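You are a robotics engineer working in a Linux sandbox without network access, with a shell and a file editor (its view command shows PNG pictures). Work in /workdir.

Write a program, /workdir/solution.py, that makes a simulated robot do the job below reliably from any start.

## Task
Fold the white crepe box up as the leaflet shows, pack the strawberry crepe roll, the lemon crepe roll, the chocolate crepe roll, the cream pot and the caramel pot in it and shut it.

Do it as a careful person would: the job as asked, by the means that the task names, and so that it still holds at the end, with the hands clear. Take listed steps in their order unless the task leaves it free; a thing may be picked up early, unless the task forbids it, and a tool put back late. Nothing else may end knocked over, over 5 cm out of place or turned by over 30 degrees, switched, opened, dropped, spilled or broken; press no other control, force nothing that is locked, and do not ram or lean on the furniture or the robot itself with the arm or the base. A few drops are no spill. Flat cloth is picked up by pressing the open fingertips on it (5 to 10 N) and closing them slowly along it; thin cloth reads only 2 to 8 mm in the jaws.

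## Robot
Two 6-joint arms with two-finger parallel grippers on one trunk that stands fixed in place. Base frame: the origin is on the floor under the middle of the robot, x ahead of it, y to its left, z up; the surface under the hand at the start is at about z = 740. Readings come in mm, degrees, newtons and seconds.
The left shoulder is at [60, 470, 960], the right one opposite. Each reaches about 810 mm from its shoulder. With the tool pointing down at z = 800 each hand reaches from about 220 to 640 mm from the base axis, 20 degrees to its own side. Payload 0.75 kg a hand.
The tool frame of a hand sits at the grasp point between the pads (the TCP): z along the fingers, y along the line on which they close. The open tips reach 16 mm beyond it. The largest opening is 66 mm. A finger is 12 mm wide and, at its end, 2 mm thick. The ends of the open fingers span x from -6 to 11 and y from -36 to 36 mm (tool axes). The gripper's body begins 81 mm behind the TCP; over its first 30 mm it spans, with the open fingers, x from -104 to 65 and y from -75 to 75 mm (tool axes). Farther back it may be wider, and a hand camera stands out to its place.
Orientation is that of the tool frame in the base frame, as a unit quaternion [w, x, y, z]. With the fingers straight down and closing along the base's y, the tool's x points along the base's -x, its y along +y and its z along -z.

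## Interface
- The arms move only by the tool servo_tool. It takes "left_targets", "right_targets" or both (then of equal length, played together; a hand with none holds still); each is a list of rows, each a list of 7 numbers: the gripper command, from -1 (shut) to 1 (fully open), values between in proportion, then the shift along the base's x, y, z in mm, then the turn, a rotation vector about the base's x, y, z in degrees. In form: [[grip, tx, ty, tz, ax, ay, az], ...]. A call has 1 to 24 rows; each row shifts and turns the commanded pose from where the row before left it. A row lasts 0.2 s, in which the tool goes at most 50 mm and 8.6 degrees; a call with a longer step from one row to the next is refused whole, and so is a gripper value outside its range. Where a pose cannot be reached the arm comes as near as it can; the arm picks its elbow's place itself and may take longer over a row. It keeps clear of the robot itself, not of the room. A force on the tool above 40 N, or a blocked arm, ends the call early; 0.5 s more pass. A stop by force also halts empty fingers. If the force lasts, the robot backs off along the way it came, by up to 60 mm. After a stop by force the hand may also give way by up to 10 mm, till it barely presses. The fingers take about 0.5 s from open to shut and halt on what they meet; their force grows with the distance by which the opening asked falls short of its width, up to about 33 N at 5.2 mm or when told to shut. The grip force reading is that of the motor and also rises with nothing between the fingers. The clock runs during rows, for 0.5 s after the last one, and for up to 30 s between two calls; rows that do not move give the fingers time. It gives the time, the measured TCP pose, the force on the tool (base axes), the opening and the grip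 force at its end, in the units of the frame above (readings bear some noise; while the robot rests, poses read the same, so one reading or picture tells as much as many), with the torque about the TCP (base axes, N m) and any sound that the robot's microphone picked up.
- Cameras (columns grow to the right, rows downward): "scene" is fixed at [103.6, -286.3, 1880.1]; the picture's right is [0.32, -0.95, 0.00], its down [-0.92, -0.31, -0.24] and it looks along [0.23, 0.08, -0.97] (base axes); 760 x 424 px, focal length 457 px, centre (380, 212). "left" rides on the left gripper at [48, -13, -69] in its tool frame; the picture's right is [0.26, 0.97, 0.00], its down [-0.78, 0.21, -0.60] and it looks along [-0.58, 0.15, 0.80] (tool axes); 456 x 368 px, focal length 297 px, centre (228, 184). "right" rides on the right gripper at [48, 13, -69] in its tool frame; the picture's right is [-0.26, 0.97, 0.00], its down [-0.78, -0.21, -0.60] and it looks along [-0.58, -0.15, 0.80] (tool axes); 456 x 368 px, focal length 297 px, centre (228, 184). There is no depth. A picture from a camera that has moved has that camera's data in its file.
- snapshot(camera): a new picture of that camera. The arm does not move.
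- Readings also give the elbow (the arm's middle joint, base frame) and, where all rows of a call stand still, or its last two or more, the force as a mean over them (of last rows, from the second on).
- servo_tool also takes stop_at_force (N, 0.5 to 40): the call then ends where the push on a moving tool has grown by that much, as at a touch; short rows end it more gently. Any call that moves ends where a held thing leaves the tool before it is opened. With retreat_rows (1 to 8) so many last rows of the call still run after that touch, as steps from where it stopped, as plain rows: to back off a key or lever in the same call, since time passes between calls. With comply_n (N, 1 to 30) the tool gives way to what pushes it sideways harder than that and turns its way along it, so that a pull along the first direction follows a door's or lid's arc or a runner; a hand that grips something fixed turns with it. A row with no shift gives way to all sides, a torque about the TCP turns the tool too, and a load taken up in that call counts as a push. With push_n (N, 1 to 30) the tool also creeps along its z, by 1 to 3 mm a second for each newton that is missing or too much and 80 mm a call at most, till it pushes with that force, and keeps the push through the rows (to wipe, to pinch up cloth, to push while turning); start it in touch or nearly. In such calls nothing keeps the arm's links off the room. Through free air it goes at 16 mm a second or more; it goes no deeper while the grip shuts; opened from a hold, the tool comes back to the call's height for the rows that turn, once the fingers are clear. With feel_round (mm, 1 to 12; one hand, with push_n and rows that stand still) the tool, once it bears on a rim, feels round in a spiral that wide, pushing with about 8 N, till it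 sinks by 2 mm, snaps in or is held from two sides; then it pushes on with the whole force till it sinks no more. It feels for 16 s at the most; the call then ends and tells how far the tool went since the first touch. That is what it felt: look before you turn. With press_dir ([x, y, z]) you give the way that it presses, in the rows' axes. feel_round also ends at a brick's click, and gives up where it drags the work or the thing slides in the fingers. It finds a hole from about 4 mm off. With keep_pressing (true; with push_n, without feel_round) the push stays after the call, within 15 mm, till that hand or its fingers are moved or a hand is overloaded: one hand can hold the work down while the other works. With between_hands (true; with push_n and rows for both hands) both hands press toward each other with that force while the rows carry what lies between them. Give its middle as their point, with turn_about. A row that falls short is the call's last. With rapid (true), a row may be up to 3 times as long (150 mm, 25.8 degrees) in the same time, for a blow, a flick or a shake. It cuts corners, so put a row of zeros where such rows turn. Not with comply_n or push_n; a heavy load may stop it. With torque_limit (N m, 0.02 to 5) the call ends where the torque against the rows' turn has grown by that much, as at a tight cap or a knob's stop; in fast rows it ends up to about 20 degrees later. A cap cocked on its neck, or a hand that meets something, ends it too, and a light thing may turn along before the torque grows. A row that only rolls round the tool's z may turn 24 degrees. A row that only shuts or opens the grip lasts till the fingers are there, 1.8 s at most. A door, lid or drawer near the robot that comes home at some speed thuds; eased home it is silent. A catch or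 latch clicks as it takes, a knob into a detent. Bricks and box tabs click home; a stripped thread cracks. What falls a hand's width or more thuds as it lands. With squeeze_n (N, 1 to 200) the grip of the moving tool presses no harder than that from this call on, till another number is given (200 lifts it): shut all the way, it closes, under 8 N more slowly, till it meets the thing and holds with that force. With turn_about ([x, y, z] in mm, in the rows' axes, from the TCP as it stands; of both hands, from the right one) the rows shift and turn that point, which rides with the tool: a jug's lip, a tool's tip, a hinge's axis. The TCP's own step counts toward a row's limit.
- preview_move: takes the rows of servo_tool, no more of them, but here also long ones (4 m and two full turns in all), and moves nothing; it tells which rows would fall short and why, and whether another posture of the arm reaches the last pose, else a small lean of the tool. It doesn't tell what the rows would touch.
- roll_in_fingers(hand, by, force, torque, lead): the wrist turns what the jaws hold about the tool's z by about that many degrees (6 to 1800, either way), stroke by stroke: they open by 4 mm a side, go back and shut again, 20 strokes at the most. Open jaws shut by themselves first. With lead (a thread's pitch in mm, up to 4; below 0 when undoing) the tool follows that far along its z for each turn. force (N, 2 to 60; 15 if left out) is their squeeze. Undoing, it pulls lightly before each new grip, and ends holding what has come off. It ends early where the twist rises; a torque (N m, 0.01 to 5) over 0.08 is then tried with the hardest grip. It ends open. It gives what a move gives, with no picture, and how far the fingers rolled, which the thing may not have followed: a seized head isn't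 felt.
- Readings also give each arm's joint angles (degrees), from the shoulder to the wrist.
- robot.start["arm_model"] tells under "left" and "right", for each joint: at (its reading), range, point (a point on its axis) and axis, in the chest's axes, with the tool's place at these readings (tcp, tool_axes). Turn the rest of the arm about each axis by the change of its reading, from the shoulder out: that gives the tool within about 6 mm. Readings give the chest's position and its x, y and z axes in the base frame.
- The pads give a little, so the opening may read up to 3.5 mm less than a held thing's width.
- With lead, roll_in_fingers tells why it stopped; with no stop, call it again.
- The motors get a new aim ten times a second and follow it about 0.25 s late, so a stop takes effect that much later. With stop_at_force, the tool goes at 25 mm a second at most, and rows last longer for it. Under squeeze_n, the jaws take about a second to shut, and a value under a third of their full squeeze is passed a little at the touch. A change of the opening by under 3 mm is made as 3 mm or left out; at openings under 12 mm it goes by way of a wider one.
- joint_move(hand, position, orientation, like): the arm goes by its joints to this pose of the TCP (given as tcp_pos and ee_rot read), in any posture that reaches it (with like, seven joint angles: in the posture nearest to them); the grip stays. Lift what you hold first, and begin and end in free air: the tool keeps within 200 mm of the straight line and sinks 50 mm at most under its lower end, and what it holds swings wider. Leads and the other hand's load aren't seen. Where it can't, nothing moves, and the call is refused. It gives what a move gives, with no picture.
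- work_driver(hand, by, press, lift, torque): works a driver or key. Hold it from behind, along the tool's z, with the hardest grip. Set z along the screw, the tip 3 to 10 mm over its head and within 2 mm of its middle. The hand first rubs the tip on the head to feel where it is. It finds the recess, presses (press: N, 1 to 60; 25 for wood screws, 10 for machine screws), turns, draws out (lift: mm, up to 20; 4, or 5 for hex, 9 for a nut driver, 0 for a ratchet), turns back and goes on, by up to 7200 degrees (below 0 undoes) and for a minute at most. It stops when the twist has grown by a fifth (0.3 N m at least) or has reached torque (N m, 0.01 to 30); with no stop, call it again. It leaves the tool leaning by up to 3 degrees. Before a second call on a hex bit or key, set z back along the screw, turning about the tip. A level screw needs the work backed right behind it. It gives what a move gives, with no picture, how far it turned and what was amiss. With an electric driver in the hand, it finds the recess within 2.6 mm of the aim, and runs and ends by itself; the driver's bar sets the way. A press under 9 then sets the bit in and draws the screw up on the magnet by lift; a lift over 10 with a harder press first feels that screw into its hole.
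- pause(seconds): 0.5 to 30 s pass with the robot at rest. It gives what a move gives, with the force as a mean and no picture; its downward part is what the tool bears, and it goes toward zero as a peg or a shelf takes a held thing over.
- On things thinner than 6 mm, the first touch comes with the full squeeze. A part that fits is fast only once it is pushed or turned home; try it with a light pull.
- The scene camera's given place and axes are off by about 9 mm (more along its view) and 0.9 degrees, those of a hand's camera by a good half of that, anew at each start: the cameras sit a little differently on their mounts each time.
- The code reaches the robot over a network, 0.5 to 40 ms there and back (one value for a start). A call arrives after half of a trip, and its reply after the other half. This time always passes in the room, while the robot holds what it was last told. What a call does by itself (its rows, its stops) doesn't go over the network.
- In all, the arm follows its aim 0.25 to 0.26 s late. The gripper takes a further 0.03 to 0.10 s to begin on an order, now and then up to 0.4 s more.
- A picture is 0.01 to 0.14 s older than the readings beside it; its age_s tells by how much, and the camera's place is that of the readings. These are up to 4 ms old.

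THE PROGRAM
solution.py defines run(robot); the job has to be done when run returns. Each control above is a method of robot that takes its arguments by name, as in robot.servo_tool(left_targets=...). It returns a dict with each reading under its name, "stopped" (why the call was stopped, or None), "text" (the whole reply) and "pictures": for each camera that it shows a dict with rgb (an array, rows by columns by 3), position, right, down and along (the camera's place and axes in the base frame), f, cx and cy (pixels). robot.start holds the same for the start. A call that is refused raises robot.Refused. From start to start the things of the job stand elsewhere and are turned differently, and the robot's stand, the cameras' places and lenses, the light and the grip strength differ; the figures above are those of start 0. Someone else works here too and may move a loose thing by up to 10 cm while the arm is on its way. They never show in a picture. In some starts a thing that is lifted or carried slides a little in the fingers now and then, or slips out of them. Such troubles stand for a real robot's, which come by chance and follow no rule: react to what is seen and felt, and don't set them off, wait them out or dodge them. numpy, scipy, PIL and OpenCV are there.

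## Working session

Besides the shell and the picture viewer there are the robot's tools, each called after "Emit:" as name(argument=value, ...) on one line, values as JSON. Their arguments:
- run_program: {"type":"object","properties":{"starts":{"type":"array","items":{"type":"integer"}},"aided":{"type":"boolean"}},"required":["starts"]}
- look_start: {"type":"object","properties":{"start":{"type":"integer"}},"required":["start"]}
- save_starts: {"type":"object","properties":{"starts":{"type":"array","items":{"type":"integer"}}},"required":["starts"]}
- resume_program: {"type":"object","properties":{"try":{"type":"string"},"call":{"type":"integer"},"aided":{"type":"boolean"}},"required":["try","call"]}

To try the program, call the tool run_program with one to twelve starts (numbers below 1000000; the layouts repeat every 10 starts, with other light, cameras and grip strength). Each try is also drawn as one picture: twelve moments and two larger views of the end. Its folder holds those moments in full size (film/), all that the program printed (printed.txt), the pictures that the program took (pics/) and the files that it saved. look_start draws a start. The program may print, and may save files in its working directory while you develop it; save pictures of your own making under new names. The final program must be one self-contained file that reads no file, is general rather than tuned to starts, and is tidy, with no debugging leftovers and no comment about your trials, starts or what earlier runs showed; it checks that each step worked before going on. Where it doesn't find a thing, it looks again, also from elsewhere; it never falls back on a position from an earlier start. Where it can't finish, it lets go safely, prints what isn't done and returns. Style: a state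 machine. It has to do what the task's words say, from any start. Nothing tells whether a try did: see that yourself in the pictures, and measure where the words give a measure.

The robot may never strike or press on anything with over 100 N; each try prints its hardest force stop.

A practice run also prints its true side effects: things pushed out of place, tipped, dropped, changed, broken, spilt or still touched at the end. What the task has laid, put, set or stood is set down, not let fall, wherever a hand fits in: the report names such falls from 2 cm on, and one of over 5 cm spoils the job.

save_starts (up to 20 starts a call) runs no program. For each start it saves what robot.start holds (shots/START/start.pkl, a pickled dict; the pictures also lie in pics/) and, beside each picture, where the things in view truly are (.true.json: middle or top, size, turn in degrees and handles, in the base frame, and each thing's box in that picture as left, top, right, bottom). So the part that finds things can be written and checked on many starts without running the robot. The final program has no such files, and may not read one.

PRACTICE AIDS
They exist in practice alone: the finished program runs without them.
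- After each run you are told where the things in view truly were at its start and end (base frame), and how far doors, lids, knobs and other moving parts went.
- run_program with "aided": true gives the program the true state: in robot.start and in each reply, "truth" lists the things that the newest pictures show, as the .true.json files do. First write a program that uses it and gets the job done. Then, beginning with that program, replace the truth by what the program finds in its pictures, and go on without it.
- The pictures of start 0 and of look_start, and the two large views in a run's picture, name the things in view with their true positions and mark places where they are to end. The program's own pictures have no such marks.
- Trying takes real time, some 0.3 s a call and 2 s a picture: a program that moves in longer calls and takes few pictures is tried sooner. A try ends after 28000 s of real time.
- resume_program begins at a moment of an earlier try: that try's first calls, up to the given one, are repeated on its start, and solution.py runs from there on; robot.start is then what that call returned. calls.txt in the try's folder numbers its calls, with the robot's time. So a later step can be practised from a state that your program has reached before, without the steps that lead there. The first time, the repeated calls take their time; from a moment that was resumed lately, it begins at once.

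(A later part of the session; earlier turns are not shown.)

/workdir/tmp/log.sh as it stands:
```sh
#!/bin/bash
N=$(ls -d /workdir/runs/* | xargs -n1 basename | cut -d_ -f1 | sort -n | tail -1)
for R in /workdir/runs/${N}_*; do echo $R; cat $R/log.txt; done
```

```bash
cd /workdir; tmp/log.sh | cut -c1-250 | grep -v look
```

```text
/workdir/runs/089_start3
TRIAL 7 3 2.4 24
   0 op 57.3 gf 6.5 foot [453.2 742.5] outer [510.4 739.9] w 0.7 overlap 3.8 ex [ -1.7   0.4 -23.7]
   5 op 57.0 gf 5.9 foot [453.4 742.3] outer [510.3 744.2] w 6.4 overlap 3.8 ex [  2.3   2.2 -26.9]
   9 op 47.0 gf 2.8 foot [453.6 742.3] outer [500.4 746.8] w 0.8 overlap -3.0 ex [  7.9   4.1 -30.7]
TRIAL 11 3 2.4 24
   0 op 54.1 gf 9.6 foot [456.  742.5] outer [510.1 740.5] w 1.4 overlap 3.7 ex [ -6.8  -1.6 -19. ]
   5 op 54.1 gf 9.5 foot [455.6 742.4] outer [509.6 744.5] w 6.8 overlap 3.8 ex [  2.1   2.8 -29.8]
   9 op 53.8 gf 9.1 foot [455.7 742.5] outer [509.1 748.5] w 12.0 overlap 3.7 ex [ -1.7   0.8 -24.8]
   12 op 53.4 gf 8.5 foot [455.7 742.6] outer [508.4 751.4] w 15.8 overlap 3.6 ex [ -0.3   1.5 -27.2]
   wait op 53.4 gf 10.0 foot [455.6 742.7] outer [508.3 751.5] w 15.8 overlap 3.5 ex [ -0.2   1.6 -27.2]
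TRIAL 16 3 2.4 24
   0 op 56.3 gf 15.7 foot [444.5 742.4] outer [500.8 740. ] w 3.0 overlap 5.5 ex [ -3.9  -0.2 -19.5]
   5 op 56.0 gf 14.6 foot [444.3 742.7] outer [500.3 744.5] w 8.8 overlap 5.3 ex [  4.2   3.6 -29.1]
   9 op 55.7 gf 14.0 foot [444.5 742.8] outer [499.9 748.6] w 14.0 overlap 5.0 ex [  4.2   3.6 -29.8]
   12 op 55.4 gf 16.0 foot [444.6 742.5] outer [499.3 751.4] w 17.9 overlap 5.1 ex [  1.3   2.1 -25.9]
   wait op 55.4 gf 16.3 foot [444.6 742.7] outer [499.3 751.5] w 17.9 overlap 5.0 ex [  1.4   2.2 -26. ]
!! 535 ['stopped in row 2 (right hand): the force on the tool passed its limit at 40 N (the readings are from after the stop); the commanded pose is now the measured one']
Traceback (most recent call last):
  File "/workdir/dev/harness.py", line 63, in run
    try: f(robot)
         ~^^^^^^^
  File "solution.py", line 36, in run
    r.move({R:at(0,held,3,wide)},squeeze_n=200); r.move({R:at(0,wide,60,wide)})
    ~~~~~~^^^^^^^^^^^^^^^^^^^^^^^^^^^^^^^^^^^^^
  File "/workdir/src/b_arm.py", line 238, in move
    self.play({arm: path + path[-1:] * hold for arm, path in steps.items()}, **options)
    ~~~~~~~~~^^^^^^^^^^^^^^^^^^^^^^^^^^^^^^^^^^^^^^^^^^^^^^^^^^^^^^^^^^^^^^^^^^^^^^^^^^
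  File "/workdir/src/b_arm.py", line 212, in play
    raise Trouble(f'the move was stopped: {why}')
core.Trouble: the move was stopped: stopped in row 2 (right hand): the force on the tool passed its limit at 40 N (the readings are from after the stop); the commanded pose is now the measured one
```

```bash
cd /workdir; ls; ls src dev tmp; wc -l src/*; cat src/a_base.py src/b_arm.py
```

```text
dev
pics
runs
shots
solution.py
src
start0
tmp
dev:
__pycache__
core.py
exp_cycle.py
exp_pinch.py
exp_slip.py
exp_trials.py
fit0.py
fit1.py
harness.py
lib.py
load.py
vis.py

src:
a_base.py
b_arm.py
c_box.py
d_sight.py
f_cell.py
g_fold.py
h_lid.py

tmp:
exp_crease_roll.py
fr.py
fr2.py
fr3.py
fr4.py
fr5.py
geo.py
kp.py
last.sh
log.sh
m1.png
m2.png
mont.py
mos.npy
mos.py
reach.py
reach2.py
reachmap.py
t1.py
t2.py
t3.py
tips.py
   96 src/a_base.py
  282 src/b_arm.py
  147 src/c_box.py
  206 src/d_sight.py
  116 src/f_cell.py
  304 src/g_fold.py
  127 src/h_lid.py
 1278 total
"""Fold a roll-end box up from its flat blank, pack it and shut it, with two arms.

Lengths are in mm, angles in degrees and forces in N.  The program works in a frame in which the
blank's lid lies to the robot's right; if it lies to the left, readings and orders are mirrored.
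"""
import re
from collections import namedtuple

import cv2
import numpy as np
from scipy.spatial import ConvexHull
from scipy.spatial.transform import Rotation

TABLE = 740.0
EX, EY, EZ = np.eye(3)
ZERO = np.zeros(3)


class Trouble(Exception):
    """A step did not go as planned."""


class Slipped(Trouble):
    """What the fingers held has left them."""


# ---------------------------------------------------------------------------------- geometry

def vec(*values):
    return np.array(values, float)


def norm(v):
    return float(np.linalg.norm(v))


def unit(v):
    return np.asarray(v, float) / norm(v)


def sin(angle):
    return np.sin(np.radians(angle))


def cos(angle):
    return np.cos(np.radians(angle))


def atan2(y, x):
    return np.degrees(np.arctan2(y, x))


def wrap(angle):
    return (angle + 180) % 360 - 180


def turn(rotation_vector):
    return cv2.Rodrigues(np.radians(np.asarray(rotation_vector, float)))[0]


def turn_vector(matrix):
    return Rotation.from_matrix(matrix).as_rotvec(degrees=True)


def tool_axes(along, closing):
    """The tool's orientation with its fingers along one direction and closing along another."""
    z = unit(along)
    y = unit(closing - z * (z @ closing))
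    return np.column_stack([np.cross(y, z), y, z])


class Solid:
    """A convex body, given by its corners."""

    def __init__(self, corners):
        self.corners = np.array(corners, float)
        planes = np.unique(ConvexHull(self.corners).equations.round(5), axis=0)
        self.normals, self.offsets = planes[:, :3], planes[:, 3]

    @classmethod
    def block(cls, xs, ys, zs):
        return cls([(x, y, z) for x in xs for y in ys for z in zs])

    def distance(self, points):
        """How far each point lies outside (less than the true distance near corners)."""
        return (points @ self.normals.T + self.offsets).max(-1)

    def hides(self, eye, points, margin=0.0):
        """Whether the body lies between the eye and each point."""
        start = self.normals @ eye + self.offsets - margin
        rate = (points - eye) @ self.normals.T
        with np.errstate(divide='ignore', invalid='ignore'):
            at = -start / rate
        enter = np.where(rate < 0, at, 0).max(1)
        leave = np.where(rate >= 0, at, 1).min(1)
        return np.maximum(enter, 0) < np.minimum(leave, 1)
# -------------------------------------------------------------------------------------- arms

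OPEN = 66.0
TIP = vec(2.5, 0, 16)                       # the middle of the shut fingertips, in tool axes
DOWN = np.diag([-1.0, 1.0, -1.0])
MOST = 35.0                                 # the largest force reading that is planned for
JOINT_LOW = vec(-175, -102, 4, -172, 12, -172)
JOINT_HIGH = vec(175, 68, 176, 172, 124, 172)
PLAY = vec(.15, .68, .42, .2, .22, .2)      # how far friction keeps each joint behind its aim
SAG = vec(0, .16, .17, 1.0, .1, .3)         # how far each joint gives to gravity, per N m
GIVE = vec(.8, .21, .21, .8, .35, 2.0)      # how far it gives to a load on the tool, per N m

BODY = [Solid.block((-24, 24), (-75, 75), (-125, -81)),
        Solid.block((38, 68), (-35, 35), (-95, -58)),
        Solid.block((-104, -24), (-45, 45), (-145, -92)),
        Solid.block((-35, 35), (-35, 35), (-200, -125))]
FINGER = Solid([(TIP[0] + x * half, y, z) for x in (-1, 1)
                for z, half, thick in ((16, 6, 2), (-39, 23, 20), (-62, 30, 20), (-81, 30, 20))
                for y in (0, thick)])

Way = namedtuple('Way', 'p R grip push', defaults=(None, None))
Way.__doc__ = """A pose of the TCP, with the opening and the force to exert there."""


def way(place, axes, point=TIP, grip=None, push=None):
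    """The Way that puts a point of the tool at a place."""
    return Way(place - axes @ point, axes, grip, push)


def finger_tip(side, opening=OPEN):
    """The inner edge of the tip of the finger on the tool's +y or -y side."""
    return TIP + vec(0, side * opening / 2, 0)


class Arm:
    """One arm: its kinematics, its errors and what it was last told."""

    def __init__(self, name):
        self.name = name
        self.side = 1 if name == 'left' else -1
        self.shoulder = vec(60, 470 * self.side, 960)
        self.offset = np.zeros(6)       # true less read joint angles
        self.mount = np.zeros(6)        # shift and turn of the camera on its mount
        self.sense = np.zeros(6)        # which way each joint last moved
        self.read = self.aim = self.order = None
        self.force = ZERO
        self.opening = self.grip = OPEN
        self.push = ZERO

    def chain(self, q):
        """The TCP's place and axes, and a point on and the direction of each joint's axis."""
        roll = -self.side * EZ
        links = ((ZERO, roll), (ZERO, EY), (vec(59.5, 0, 300), EY),
                 (300 * EZ, roll), (ZERO, EY), (ZERO, roll))
        p, R, points, axes = self.shoulder, np.eye(3), [], []
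        for (shift, axis), angle in zip(links, q):
            p = p + R @ shift
            points.append(p)
            axes.append(R @ axis)
            R = R @ turn(axis * angle)
        return p + 199.8 * R[:, 2], R, np.array(points), np.array(axes)

    def joints(self, p, R):
        """The joint angles for a pose of the TCP, or None if it is too far away."""
        wrist = p - 199.8 * R[:, 2] - self.shoulder
        upper, skew = np.hypot(59.5, 300), atan2(59.5, 300)
        c = (wrist @ wrist - upper ** 2 - 300 ** 2) / (600 * upper)
        if abs(c) > 1:
            return None
        bend = np.degrees(np.arccos(c))
        waist = atan2(wrist[1], wrist[0])
        lift = atan2(norm(wrist[:2]), wrist[2]) - atan2(300 * sin(bend), upper + 300 * c) - skew
        M = (turn(waist * EZ) @ turn((lift + bend + skew) * EY)).T @ R
        s = -self.side
        return vec(s * waist, lift, bend + skew, s * atan2(M[1, 2], M[0, 2]),
                   atan2(norm(M[:2, 2]), M[2, 2]), s * atan2(M[2, 1], -M[2, 0]))

    def reach(self, target):
        """The joint angles for a Way, or None if the arm can't take it with room to spare."""
        q = self.joints(target.p, target.R)
        if q is None or q[2] < 28 or np.any(q < JOINT_LOW) or np.any(q > JOINT_HIGH):
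            return None
        return q

    def pose(self):
        """Where the TCP truly is."""
        return Way(*self.chain(self.read + self.offset)[:2])

    def aimed(self):
        """Where the TCP is meant to be."""
        return Way(*self.chain(self.aim)[:2])

    def place(self, point=TIP):
        p, R = self.pose()[:2]
        return p + R @ point

    def lag(self, q, push):
        """How far the joints stay behind their orders at these angles."""
        p, R, points, axes = self.chain(q)
        elbow, wrist = points[2], points[3]
        moment = GIVE * np.sum(np.cross(axes, p - points) * push, 1) / 1000
        for last, mass, middle in ((2, .8, (self.shoulder + elbow) / 2), (3, .7, (elbow + wrist) / 2),
                                   (6, .8, wrist + R @ vec(-10, 0, 100))):
            moment[:last] += (SAG * np.cross(axes, middle - points)[:, 2])[:last] * mass * 9.81e-3
        return moment + PLAY * self.sense

    def bearable(self, q, push):
        """As much of a push as keeps the force reading, with the joints' friction in it, off its limit."""
        p, _, points, axes = self.chain(q)
        levers = np.hstack([np.cross(axes, p - points) / 1000, axes])
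        friction = np.linalg.solve(levers, PLAY * self.sense / GIVE)[:3]
        return next((push * share for share in np.arange(1, .3, -.03) if norm(push * share + friction) < MOST), push * .3)

    def row(self, q, grip, push):
        """The servo row that brings the joints to these true angles."""
        self.sense = np.clip(self.sense + (q - self.aim) / .08, -1, 1)
        self.aim, self.grip, self.push = q, grip, push
        p, R = self.chain(q - self.offset + self.lag(q, self.bearable(q, push)))[:2]
        (p0, R0), self.order = self.order, (p, R)
        return [np.clip(2 * grip / OPEN - 1, -1, 1), *(p - p0), *turn_vector(R @ R0.T)]

    def learn(self):
        """Work out, from where the arm has come to rest in free air, what the robot takes its order to be."""
        error = self.aim - self.read - self.offset
        stuck = np.abs(self.sense) < .9
        share = stuck * (np.clip(self.sense + error / PLAY, -1, 1) - self.sense) * PLAY
        self.order = self.chain(self.aim - self.offset + self.lag(self.aim, ZERO) - error + share)[:2]
        return error

    def solids(self, q=None, opening=None):
        """The arm's bodies, each as (solid, origin, axes)."""
        p, R, points, _ = self.chain(self.read + self.offset if q is None else q)
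        half = (self.opening if opening is None else opening) / 2
        parts = [(body, p, R) for body in BODY]
        parts += [(FINGER, p + R[:, 1] * s * half, R * vec(1, s, 1)) for s in (1, -1)]
        for a, b in ((points[0], points[2]), (points[2], points[3])):
            parts.append((LINK, a, tool_axes(b - a, np.cross(b - a, EZ) + 1e-6 * EY)))
        return parts


LINK = Solid.block((-45, 45), (-45, 45), (-40, 335))


class Robot:
    """The two arms, moved in true coordinates, and the cameras."""

    def __init__(self, link):
        self.link = link
        self.mirrored = False
        self.left, self.right = self.arms = Arm('left'), Arm('right')
        self.clicks = 0
        self.take(link.start)
        for arm in self.arms:
            self.restart(arm)
            arm.order = (arm.order[0] + vec(1, 0, 8), DOWN)

    def outer(self, name):
        """What the robot calls this hand or camera."""
        return {'left': 'right', 'right': 'left'}.get(name, name) if self.mirrored else name

    def flip(self):
        return vec(1, -1 if self.mirrored else 1, 1)

    def mirror(self):
        """Swap left and right in all that follows."""
        self.mirrored = not self.mirrored
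        self.left, self.right = self.arms = self.right, self.left
        m = vec(1, -1, 1)
        for arm, name in zip(self.arms, ('left', 'right')):
            arm.name, arm.side, arm.shoulder = name, -arm.side, arm.shoulder * m
            arm.order = (arm.order[0] * m, arm.order[1] * np.outer(m, m))

    def take(self, reply):
        m = self.flip()
        for arm in self.arms:
            name = self.outer(arm.name)
            w, x, y, z = reply[name + '_ee_rot']
            R = Rotation.from_quat([x, y, z, w]).as_matrix() * np.outer(m, m)
            q = arm.joints(np.array(reply[name + '_tcp_pos']) * m, R)
            arm.read = np.delete(reply[name + '_joint angles'], 2) if q is None else q
            arm.opening = reply[name + '_opening']
            arm.force = np.array(reply[name + '_force']) * m
        self.time = reply['t']
        self.clicks += sum(line.count('click') for line in reply['text'].splitlines() if line.startswith('heard'))

    @staticmethod
    def restart(arm):
        """After a stop the orders go on from where the arm stands."""
        arm.aim, arm.order, arm.push = arm.read + arm.offset, arm.chain(arm.read)[:2], ZERO

    def play(self, steps, holding=False, **options):
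        """Send each arm through its list of (joint angles, opening, push)."""
        m = self.flip()
        signs = np.r_[1, m, m * m[1]]
        table, owners = [], []
        for i in range(max(map(len, steps.values()))):
            rows = np.array([signs * arm.row(*path[min(i, len(path) - 1)]) for arm, path in steps.items()])
            parts = int(max(max(norm(row[1:4]) / 49, norm(row[4:]) / 8.5) for row in rows)) + 1
            rows[:, 1:] /= parts
            table, owners = table + [rows] * parts, owners + [i] * parts
        for first in range(0, len(table), 24):
            chunk = np.array(table[first:first + 24])
            rows = {self.outer(arm.name) + '_targets': chunk[:, i].tolist() for i, arm in enumerate(steps)}
            reply = self.link.servo_tool(**rows, **options)
            self.take(reply)
            why = reply['stopped'] or ('out of reach' if any('reach' in key for key in reply) else '')
            if not why:
                continue
            for arm in steps:
                self.restart(arm)
            if 'left the tool' not in why:
                raise Trouble(f'the move was stopped: {why}')
            if holding:
                raise Slipped('what the fingers held has left them')
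            row = re.search(r'row (\d+)', why)
            done = owners[first + min(int(row[1]) if row else 24, len(chunk)) - 1]
            return self.play({arm: path[min(done, len(path) - 1):] for arm, path in steps.items()}, **options)

    def move(self, paths, speed=26.0, spin=5.5, hold=0, **options):
        """Move the arms in straight lines through their Ways, which they pass together."""
        paths = {arm: [path] if isinstance(path, Way) else path for arm, path in paths.items()}
        now = {arm: arm.aimed()._replace(grip=arm.grip, push=arm.push) for arm in paths}
        steps = {arm: [] for arm in paths}
        for i in range(max(map(len, paths.values()))):
            legs, count = {}, 1
            for arm, path in paths.items():
                a, b = now[arm], path[min(i, len(path) - 1)]
                b = Way(b.p, b.R, a.grip if b.grip is None else b.grip, ZERO if b.push is None else b.push)
                swing = turn_vector(b.R @ a.R.T)
                count = max(count, int(np.ceil(max(norm(b.p - a.p) / speed + norm(b.push - a.push) / 12, norm(swing) / spin) - 1e-3)))
                legs[arm], now[arm] = (a, b, swing), b
            for arm, (a, b, swing) in legs.items():
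                for t in np.arange(1, count + 1) / count:
                    q = arm.reach(Way(a.p + (b.p - a.p) * t, turn(swing * t) @ a.R))
                    if q is None:
                        raise Trouble(f'the {self.outer(arm.name)} arm does not reach {b.p.round()}')
                    steps[arm].append((q, a.grip + (b.grip - a.grip) * t, a.push + (b.push - a.push) * t))
        self.play({arm: path + path[-1:] * hold for arm, path in steps.items()}, **options)

    def swing(self, targets):
        """Move the arms through free air, each joint evenly."""
        steps = {}
        for arm, target in targets.items():
            end = arm.reach(target)
            if end is None:
                raise Trouble(f'the {self.outer(arm.name)} arm does not reach {target.p.round()}')
            probe = [arm.chain(q) for q in np.linspace(arm.aim, end, 11)]
            pace = max(max(norm(a[0] - b[0]) / 34, norm(turn_vector(a[1] @ b[1].T)) / 6.8)
                       for a, b in zip(probe, probe[1:]))
            grip = arm.grip if target.grip is None else target.grip
            steps[arm] = [(q, grip, ZERO) for q in np.linspace(arm.aim, end, int(10 * pace) + 2)[1:]]
        self.play(steps)
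        for arm in steps:
            arm.learn()

    def settle(self, *arms, within=0.7):
        """Correct what the arms, in free air, still are off their aims."""
        for _ in range(2):
            off = [arm for arm in arms if norm(arm.pose().p - arm.aimed().p) > within]
            if not off:
                break
            for arm in off:
                error = arm.learn()
                arm.sense = np.where(np.abs(error) > .04, np.sign(error), arm.sense)
            self.play({arm: [(arm.aim, arm.grip, ZERO)] for arm in off})

    def set_grip(self, arm, opening, rows=3, **options):
        self.play({arm: [(arm.aim, opening, arm.push)] * rows}, **options)

    def wait(self, seconds):
        self.take(self.link.pause(seconds=seconds))

    def picture(self, camera):
        """A new picture, as (pixels, focal length, centre, camera place, camera axes)."""
        name = self.outer(camera)
        shot = self.link.snapshot(camera=name)['pictures'][name]
        m = self.flip()
        rgb, centre = np.asarray(shot['rgb']), vec(shot['cx'], shot['cy'])
        axes = np.column_stack([shot['right'], shot['down'], shot['along']]) * m[:, None]
        if self.mirrored:
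            rgb, centre[0], axes[:, 0] = rgb[:, ::-1].copy(), rgb.shape[1] - centre[0], -axes[:, 0]
        return rgb, shot['f'], centre - .5, np.array(shot['position']) * m, axes
```

```bash
cd /workdir; cat src/c_box.py src/d_sight.py
```

```text
# --------------------------------------------------------------------------------------- box

CARD = 3.2          # thickness of the card
NEAR, FAR = -1, 1   # the box's two sides, as the robot sees them


def both_halves(half):
    return half + [(-x, y) for x, y in reversed(half)]


class Panel:
    """One flat part of the blank.  The blank's x runs across it, its y toward the front wall."""

    def __init__(self, parent, hinge, outward, outline):
        self.parent = parent
        self.hinge, self.outward = vec(*hinge, 0), vec(*outward, 0)
        self.outline = np.array([(x, y, 0) for x, y in outline], float)
        self.solid = Solid([p + EZ * z for p in self.outline for z in (-CARD / 2, CARD / 2)])


def make_panels():
    panels = {
        'base': Panel(None, (0, 0), (0, 0), both_halves([(101.6, -106.5), (101.6, 106.5)])),
        'front': Panel('base', (0, 106.5), (0, 1), both_halves([(102.7, 106.5), (102.7, 159.7)])),
        'rim': Panel('front', (0, 159.7), (0, 1), both_halves([(98.2, 159.7), (98.2, 166.3)])),
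        'inner': Panel('rim', (0, 166.3), (0, 1), both_halves(
            [(98, 166.3), (95.7, 216.6), (72.5, 216.6), (72.5, 219.7), (39.5, 219.7), (39.5, 216.6)])),
        'back': Panel('base', (0, -106.5), (0, -1), both_halves([(101.3, -106.5), (101.3, -159.8)])),
        'lid': Panel('back', (0, -159.8), (0, -1), both_halves([(97.2, -159.8), (97.2, -362.6)])),
        'flap': Panel('lid', (0, -362.6), (0, -1), both_halves([(92, -362.6), (80.5, -407)]))}
    ear = [(104.3, 103.1), (152.7, 103.1), (152.7, 142), (142.5, 162.2), (104.3, 162.2)]
    wing = [(97.2, 165.3), (105.6, 168), (112.2, 172), (119.8, 180), (125.6, 188), (132.4, 200),
            (140.6, 217), (140.6, 338), (97.2, 355.5)]
    for s in (NEAR, FAR):
        panels['side', s] = Panel('base', (101.6 * s, 0), (s, 0), [
            (x * s, y) for x, y in ((101.6, -103.1), (154.5, -103.1), (154.5, 103.1), (101.6, 103.1))])
        for name, end in (('front ear', 1), ('back ear', -1)):
            panels[name, s] = Panel(('side', s), (128.5 * s, 103.1 * end), (0, end),
                                    [(x * s, y * end) for x, y in ear])
        panels['wing', s] = Panel('lid', (97.2 * s, -260), (s, 0), [(x * s, -y) for x, y in wing])
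    return panels


PANELS = make_panels()
NAMES = list(PANELS)
INDEX = {name: i for i, name in enumerate(NAMES)}
WIDTH = {'side': 52.9, 'wing': 43.4, 'flap': 44.4, 'inner': 50.3}


def lineage(name):
    return [] if name is None else [name] + lineage(PANELS[name].parent)


# CARRIES[i, j]: turning panel i about its hinge moves panel j.
CARRIES = np.array([[a in lineage(b) for b in NAMES] for a in NAMES])


def cut_edges(step=5.0):
    """Points along the card's cut edges: panel, place, outward normal and gap to the next panel."""
    lines = []
    for name, panel in PANELS.items():
        middle = panel.outline.mean(0)
        for a, b in zip(panel.outline, np.roll(panel.outline, -1, 0)):
            normal = unit(np.cross(b - a, EZ))
            lines.append((name, a, b, normal * np.sign(normal @ (a - middle))))
    for s in (NEAR, FAR):
        for y, normal in ((97.5, EY), (101.7, -EY)):
            lines.append(('base', vec(38 * s, y, 0), vec(74 * s, y, 0), normal))
    found = []
    for name, a, b, normal in lines:
        count = int(norm(b - a) / step)
        for p in (a + (b - a) * (i + .5) / count for i in range(count)):
            if all(panel.solid.distance(p + normal * .5) > 0
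                   for other, panel in PANELS.items() if other != name):
                found.append((INDEX[name], p, normal))
    return [np.array(column) for column in zip(*found)]


EDGE_PANEL, EDGE_POINT, EDGE_NORMAL = cut_edges()
Hinge = namedtuple('Hinge', 'origin out up axis')
Hinge.__doc__ = """A crease: its middle, and its panel's direction and inner face's normal."""


class Box:
    """Where the box stands and how far each of its creases is folded."""

    def __init__(self, x=0.0, y=0.0, yaw=0.0):
        self.pose = vec(x, y, TABLE + CARD / 2, 0, 0, yaw)     # place, tilts about x and y, yaw
        self.angles = np.zeros(len(NAMES))

    def __getitem__(self, name):
        return self.angles[INDEX[name]]

    def __setitem__(self, name, angle):
        self.angles[INDEX[name]] = angle

    def folded(self, angles):
        """A copy with some creases at other angles."""
        box = Box()
        box.pose, box.angles = self.pose.copy(), self.angles.copy()
        for name, angle in angles.items():
            box[name] = angle
        return box

    @property
    def axes(self):
        return turn([*self.pose[3:5], 0]) @ turn(self.pose[5] * EZ)

    def frames(self):
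        """For each panel the (shift, rotation) that takes the flat blank's points to their places."""
        frames = {'base': (self.pose[:3].copy(), self.axes)}
        for name, panel in PANELS.items():
            if panel.parent:
                shift, R = frames[panel.parent]
                own = R @ turn(np.cross(panel.outward, EZ) * self[name])
                frames[name] = (shift + (R - own) @ panel.hinge, own)
        return frames

    def point(self, name, x, y, z=0.0):
        """Where a point of the flat blank is, z over the middle of this panel's card."""
        shift, R = self.frames()[name]
        return shift + R @ vec(x, y, z)

    def at(self, x, y, height=0.0):
        """A place in the base's axes, at a height over the table."""
        return self.point('base', x, y, height - CARD / 2)

    def hinge(self, name, angle=None):
        shift, R = (self if angle is None else self.folded({name: angle})).frames()[name]
        out, up = R @ PANELS[name].outward, R[:, 2]
        return Hinge(shift + R @ PANELS[name].hinge, out, up, np.cross(out, up))

    def lip(self, name, angle):
        """The middle of the outer face's free edge, with the panel folded this far."""
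        hinge = self.hinge(name, angle)
        return hinge.origin + hinge.out * WIDTH[name[0] if type(name) is tuple else name] - hinge.up * CARD / 2

    def solids(self):
        return [(PANELS[name].solid, *frame) for name, frame in self.frames().items()]

    def edges(self, eye):
        """The outline of the faces that are turned to the eye: points, normals and directions."""
        shifts, turns = (np.array(a)[EDGE_PANEL] for a in zip(*self.frames().values()))
        points = shifts + np.einsum('nij,nj->ni', turns, EDGE_POINT)
        normals, faces = np.einsum('nij,nj->ni', turns, EDGE_NORMAL), turns[:, :, 2]
        toward = np.sign(np.sum((eye - points) * faces, 1))[:, None]
        return points + faces * toward * CARD / 2, normals, np.cross(normals, faces)
# ------------------------------------------------------------------------------------- sight

def sample(image, places):
    """The image's values at an array of (column, row) places."""
    flat = places.reshape(-1, places.shape[-2], 2).astype(np.float32)
    values = cv2.remap(image, flat[..., 0], flat[..., 1], cv2.INTER_LINEAR, borderMode=cv2.BORDER_REPLICATE)
    return values.reshape(places.shape[:-1] + image.shape[2:])


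def hidden(solids, eye, points, margin=0.0):
    """Which points the solids hide from the eye."""
    covered = np.zeros(len(points), bool)
    for solid, origin, axes in solids:
        covered |= solid.hides((eye - origin) @ axes, (points - origin) @ axes, margin)
    return covered


class View:
    """One picture, with what is known of its camera's pose."""

    def __init__(self, robot, camera, scene_error):
        self.rgb, self.focal, self.centre, place, axes = robot.picture(camera)
        self.light = np.log(self.rgb.astype(np.float32).mean(2) + 25)
        self.size = vec(*self.light.shape[::-1])
        self.arm = next((arm for arm in robot.arms if arm.name == camera), None)
        self.blocks = [part for arm in robot.arms for part in arm.solids()]
        self.slack = np.zeros(6)        # what is left of the camera's error in this picture alone
        if self.arm:
            self.read = self.arm.read.copy()
            p, R = self.arm.chain(self.read)[:2]
            self.given, self.error = (R.T @ (place - p), R.T @ axes), self.arm.mount
            self.fingers = [(FINGER, EY * s * self.arm.opening / 2, np.diag([1., s, 1])) for s in (1, -1)]
            self.blocks = [part for arm in robot.arms if arm is not self.arm for part in arm.solids()]
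        else:
            self.given, self.error = (place, axes), scene_error
        self.update()

    def update(self):
        """Work out the camera's pose, and how each unknown moves it: as (values, points, axes, slides)."""
        place, axes = self.given[0] + self.error[:3], turn(self.error[3:]) @ self.given[1]
        self.motions, R = [], np.eye(3)
        slides = np.arange(6) < 3
        if self.arm:
            p, R, points, directions = self.arm.chain(self.read + self.arm.offset)
            place, axes = p + R @ place, R @ axes
            self.motions.append((self.arm.offset, points, directions, np.zeros(6, bool)))
            self.own = [(solid, p + R @ origin, R @ turned) for solid, origin, turned in self.fingers]
        self.eye, self.axes = place + self.slack[:3], turn(self.slack[3:]) @ axes
        self.motions += [(values, np.tile(self.eye, (6, 1)), np.vstack([frame.T, frame.T]), slides)
                         for values, frame in ((self.error, R), (self.slack, np.eye(3)))]

    def project(self, points):
        local = (points - self.eye) @ self.axes
        return local[..., :2] / np.maximum(local[..., 2:], 5) * self.focal + self.centre

    def ground(self, pixels, height):
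        """The points at a height that these pixels show."""
        rays = np.concatenate([(pixels - self.centre) / self.focal, np.ones_like(pixels[..., :1])], -1) @ self.axes.T
        return self.eye + rays * (height - self.eye[2]) / rays[..., 2:]

    def sees(self, points, border=4):
        """Which points lie in the picture and are not behind the robot."""
        pixels = self.project(points)
        seen = ((points - self.eye) @ self.axes[:, 2] > 25) & np.all(
            (pixels > border) & (pixels < self.size - 1 - border), 1)
        which = np.nonzero(seen)[0]
        covered = hidden(self.blocks, self.eye, points[which], 8)
        if self.arm:
            covered |= hidden(self.own, self.eye, points[which], 3)
        seen[which[covered]] = False
        return seen

    def outline(self, box, panels=None, border=4):
        """The box's edge points that this view should show: indices, points, pixels, outward normals."""
        points, normals, tangents = box.edges(self.eye)
        which = np.arange(len(points)) if panels is None else np.nonzero(panels[EDGE_PANEL])[0]
        which = which[self.sees(points[which], border)]
        near = points[which] + (self.eye - points[which]) * 1e-3
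        which = which[~hidden(box.solids(), self.eye, near)]
        pixels = self.project(points[which])
        along = self.project(points[which] + tangents[which]) - pixels
        across = along[:, ::-1] * vec(1, -1) / (np.linalg.norm(along, axis=1, keepdims=True) + 1e-9)
        across *= np.sign(np.sum((self.project(points[which] + normals[which]) - pixels) * across, 1))[:, None]
        return which, points[which], pixels, across

    def steps(self, pixels, across, offsets):
        """How much darker it gets outward, at these offsets from each pixel."""
        places = pixels[:, None] + across[:, None] * offsets[:, None]
        return sample(self.light, places - across[:, None]) - sample(self.light, places + across[:, None])

    def match(self, box, span, panels=None):
        """Look for the box's edges within span pixels: indices, found pixels and normals."""
        which, _, pixels, across = self.outline(box, panels)
        if not len(which):
            return which, pixels, across
        offsets = np.arange(-span, span + .1, .25)
        steps = self.steps(pixels, across, offsets)
        best = (np.minimum(steps, .25 + .2 * steps) * (1 - .4 * (offsets / span) ** 2)).argmax(1)
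        good = (steps[np.arange(len(best)), best] > .07) & (best > 0) & (best < len(offsets) - 1)
        return which[good], (pixels + across * offsets[best, None])[good], across[good]

    def support(self, box, panels=None, span=1.0):
        """For each edge point in view, how well the picture bears it out (0 to 1)."""
        _, _, pixels, across = self.outline(box, panels)
        if not len(pixels):
            return np.zeros(0)
        return np.clip(self.steps(pixels, across, np.linspace(-span, span, 5)).max(1) / .15, 0, 1)


def box_motions(box):
    """How the box's pose and its creases move its points, as in View.motions."""
    frames = box.frames()
    hinges = [(shift + R @ PANELS[name].hinge, R @ np.cross(PANELS[name].outward, EZ))
              for name, (shift, R) in ((name, frames[name]) for name in NAMES)]
    return [(box.pose, np.tile(box.pose[:3], (6, 1)), np.vstack([np.eye(3)] * 2), np.arange(6) < 3),
            (box.angles, *map(np.array, zip(*hinges)), np.zeros(len(NAMES), bool))]


def fit(views, box, unknowns, spans=(8, 5, 3, 2.5), panels=None):
    """Adjust the unknowns, each (array, expected values, spreads), till the box's edges fit the views.

    Gives the spread that is left in each unknown."""
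    ends = np.cumsum([len(values) for values, _, _ in unknowns])
    columns = {id(values): slice(end - len(values), end) for (values, _, _), end in zip(unknowns, ends)}
    expected = np.concatenate([np.broadcast_to(mean, len(values)) for values, mean, _ in unknowns])
    firmness = np.concatenate([np.broadcast_to(spread, len(values)) for values, _, spread in unknowns]) ** -2.0
    for span in spans:
        matches = [view.match(box, span if view.arm else max(2, span / 2), panels) for view in views]
        for _ in range(3):
            normal = np.diag(firmness)
            slope = firmness * (np.concatenate([values for values, _, _ in unknowns]) - expected)
            own_motions = box_motions(box)
            for view, (which, found, across) in zip(views, matches):
                points = box.edges(view.eye)[0][which]
                local = (points - view.eye) @ view.axes
                misses = np.sum((view.project(points) - found) * across, 1)
                pull = np.column_stack([across, -np.sum(across * local[:, :2], 1) / local[:, 2]])
                pull = pull * view.focal / local[:, 2:] @ view.axes.T
                rates = np.zeros((len(which), ends[-1]))
                for sign, motions in ((-1, view.motions), (1, own_motions)):
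                    for values, origins, axes, slides in motions:
                        if id(values) in columns:
                            spin = np.cross(points, pull) @ axes.T - pull @ np.cross(axes, origins).T
                            rate = np.where(slides, pull @ axes.T, np.radians(spin))
                            if values is box.angles:
                                rate *= CARRIES[:, EDGE_PANEL[which]].T
                            rates[:, columns[id(values)]] = sign * rate
                weights = .5 / (1 + (misses / max(.7, span / 4)) ** 2)
                normal += rates.T @ (rates * weights[:, None])
                slope += rates.T @ (misses * weights)
            step = np.linalg.solve(normal, slope)
            for values, _, _ in unknowns:
                values -= step[columns[id(values)]]
            for view in views:
                view.update()
    spreads = np.sqrt(np.diag(np.linalg.inv(normal)))
    return [spreads[columns[id(values)]] for values, _, _ in unknowns]


def gradients(image, blur):
    smooth = cv2.GaussianBlur(image, (0, 0), blur)
    return np.dstack([cv2.Sobel(smooth, cv2.CV_32F, 1, 0), cv2.Sobel(smooth, cv2.CV_32F, 0, 1)]) / 8


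def search(view, box, yaws, xs, ys):
    """The best of these yaws and places for the box as it is folded, and how well it fits (0 to 1)."""
    slopes = gradients(view.light, 1.3)
    best = (-1.0, None)
    places = np.array([(x, y, 0) for x in xs for y in ys]) - box.pose[:3] * vec(1, 1, 0)
    for yaw in yaws:
        trial = box.folded({})
        trial.pose[5] = yaw
        points, normals, _ = trial.edges(view.eye)
        keep = np.nonzero(~hidden(trial.solids(), view.eye, points + (view.eye - points) * 1e-3))[0][::4]
        points, normals = points[keep], normals[keep]
        across = view.project(points + normals) - view.project(points)
        across /= np.linalg.norm(across, axis=1, keepdims=True) + 1e-9
        pixels = view.project(points + places[:, None])
        inside = np.all((pixels > 1) & (pixels < view.size - 2), -1)
        scores = np.mean(np.clip(-np.sum(sample(slopes, pixels) * across, -1) / .06, -.3, 1) * inside, 1)
        if scores.max() > best[0]:
            trial.pose[:3] += places[scores.argmax()]
            best = (scores.max(), trial)
    return best[1], best[0]


def align(view, box):
    """Turn a hand's view, by its slack, till the box's edges roughly fit."""
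    slopes = gradients(view.light, 2.5)
    shifts = np.array([(a, b) for a in range(-45, 46, 3) for b in range(-45, 46, 3)], float)
    start, best = view.axes.copy(), (-np.inf, view.slack[3:].copy())
    for roll in np.arange(-6, 6.1, 1.5):
        view.slack[3:] = start[:, 2] * roll
        view.update()
        _, _, pixels, across = view.outline(box, border=-30)
        if len(pixels) < 10:
            continue
        places = pixels + shifts[:, None]
        inside = np.all((places > 1) & (places < view.size - 2), -1)
        scores = np.sum(np.clip(-np.sum(sample(slopes, places) * across, -1), -.02, .06) * inside, 1)
        scores *= 1 - .1 * np.sum(shifts ** 2, 1) / 45 ** 2
        if scores.max() > best[0]:
            du, dv = np.degrees(shifts[scores.argmax()] / view.focal) * .85
            best = (scores.max(), start @ vec(dv, -du, roll))
    view.slack[3:] = best[1]
    view.update()
```

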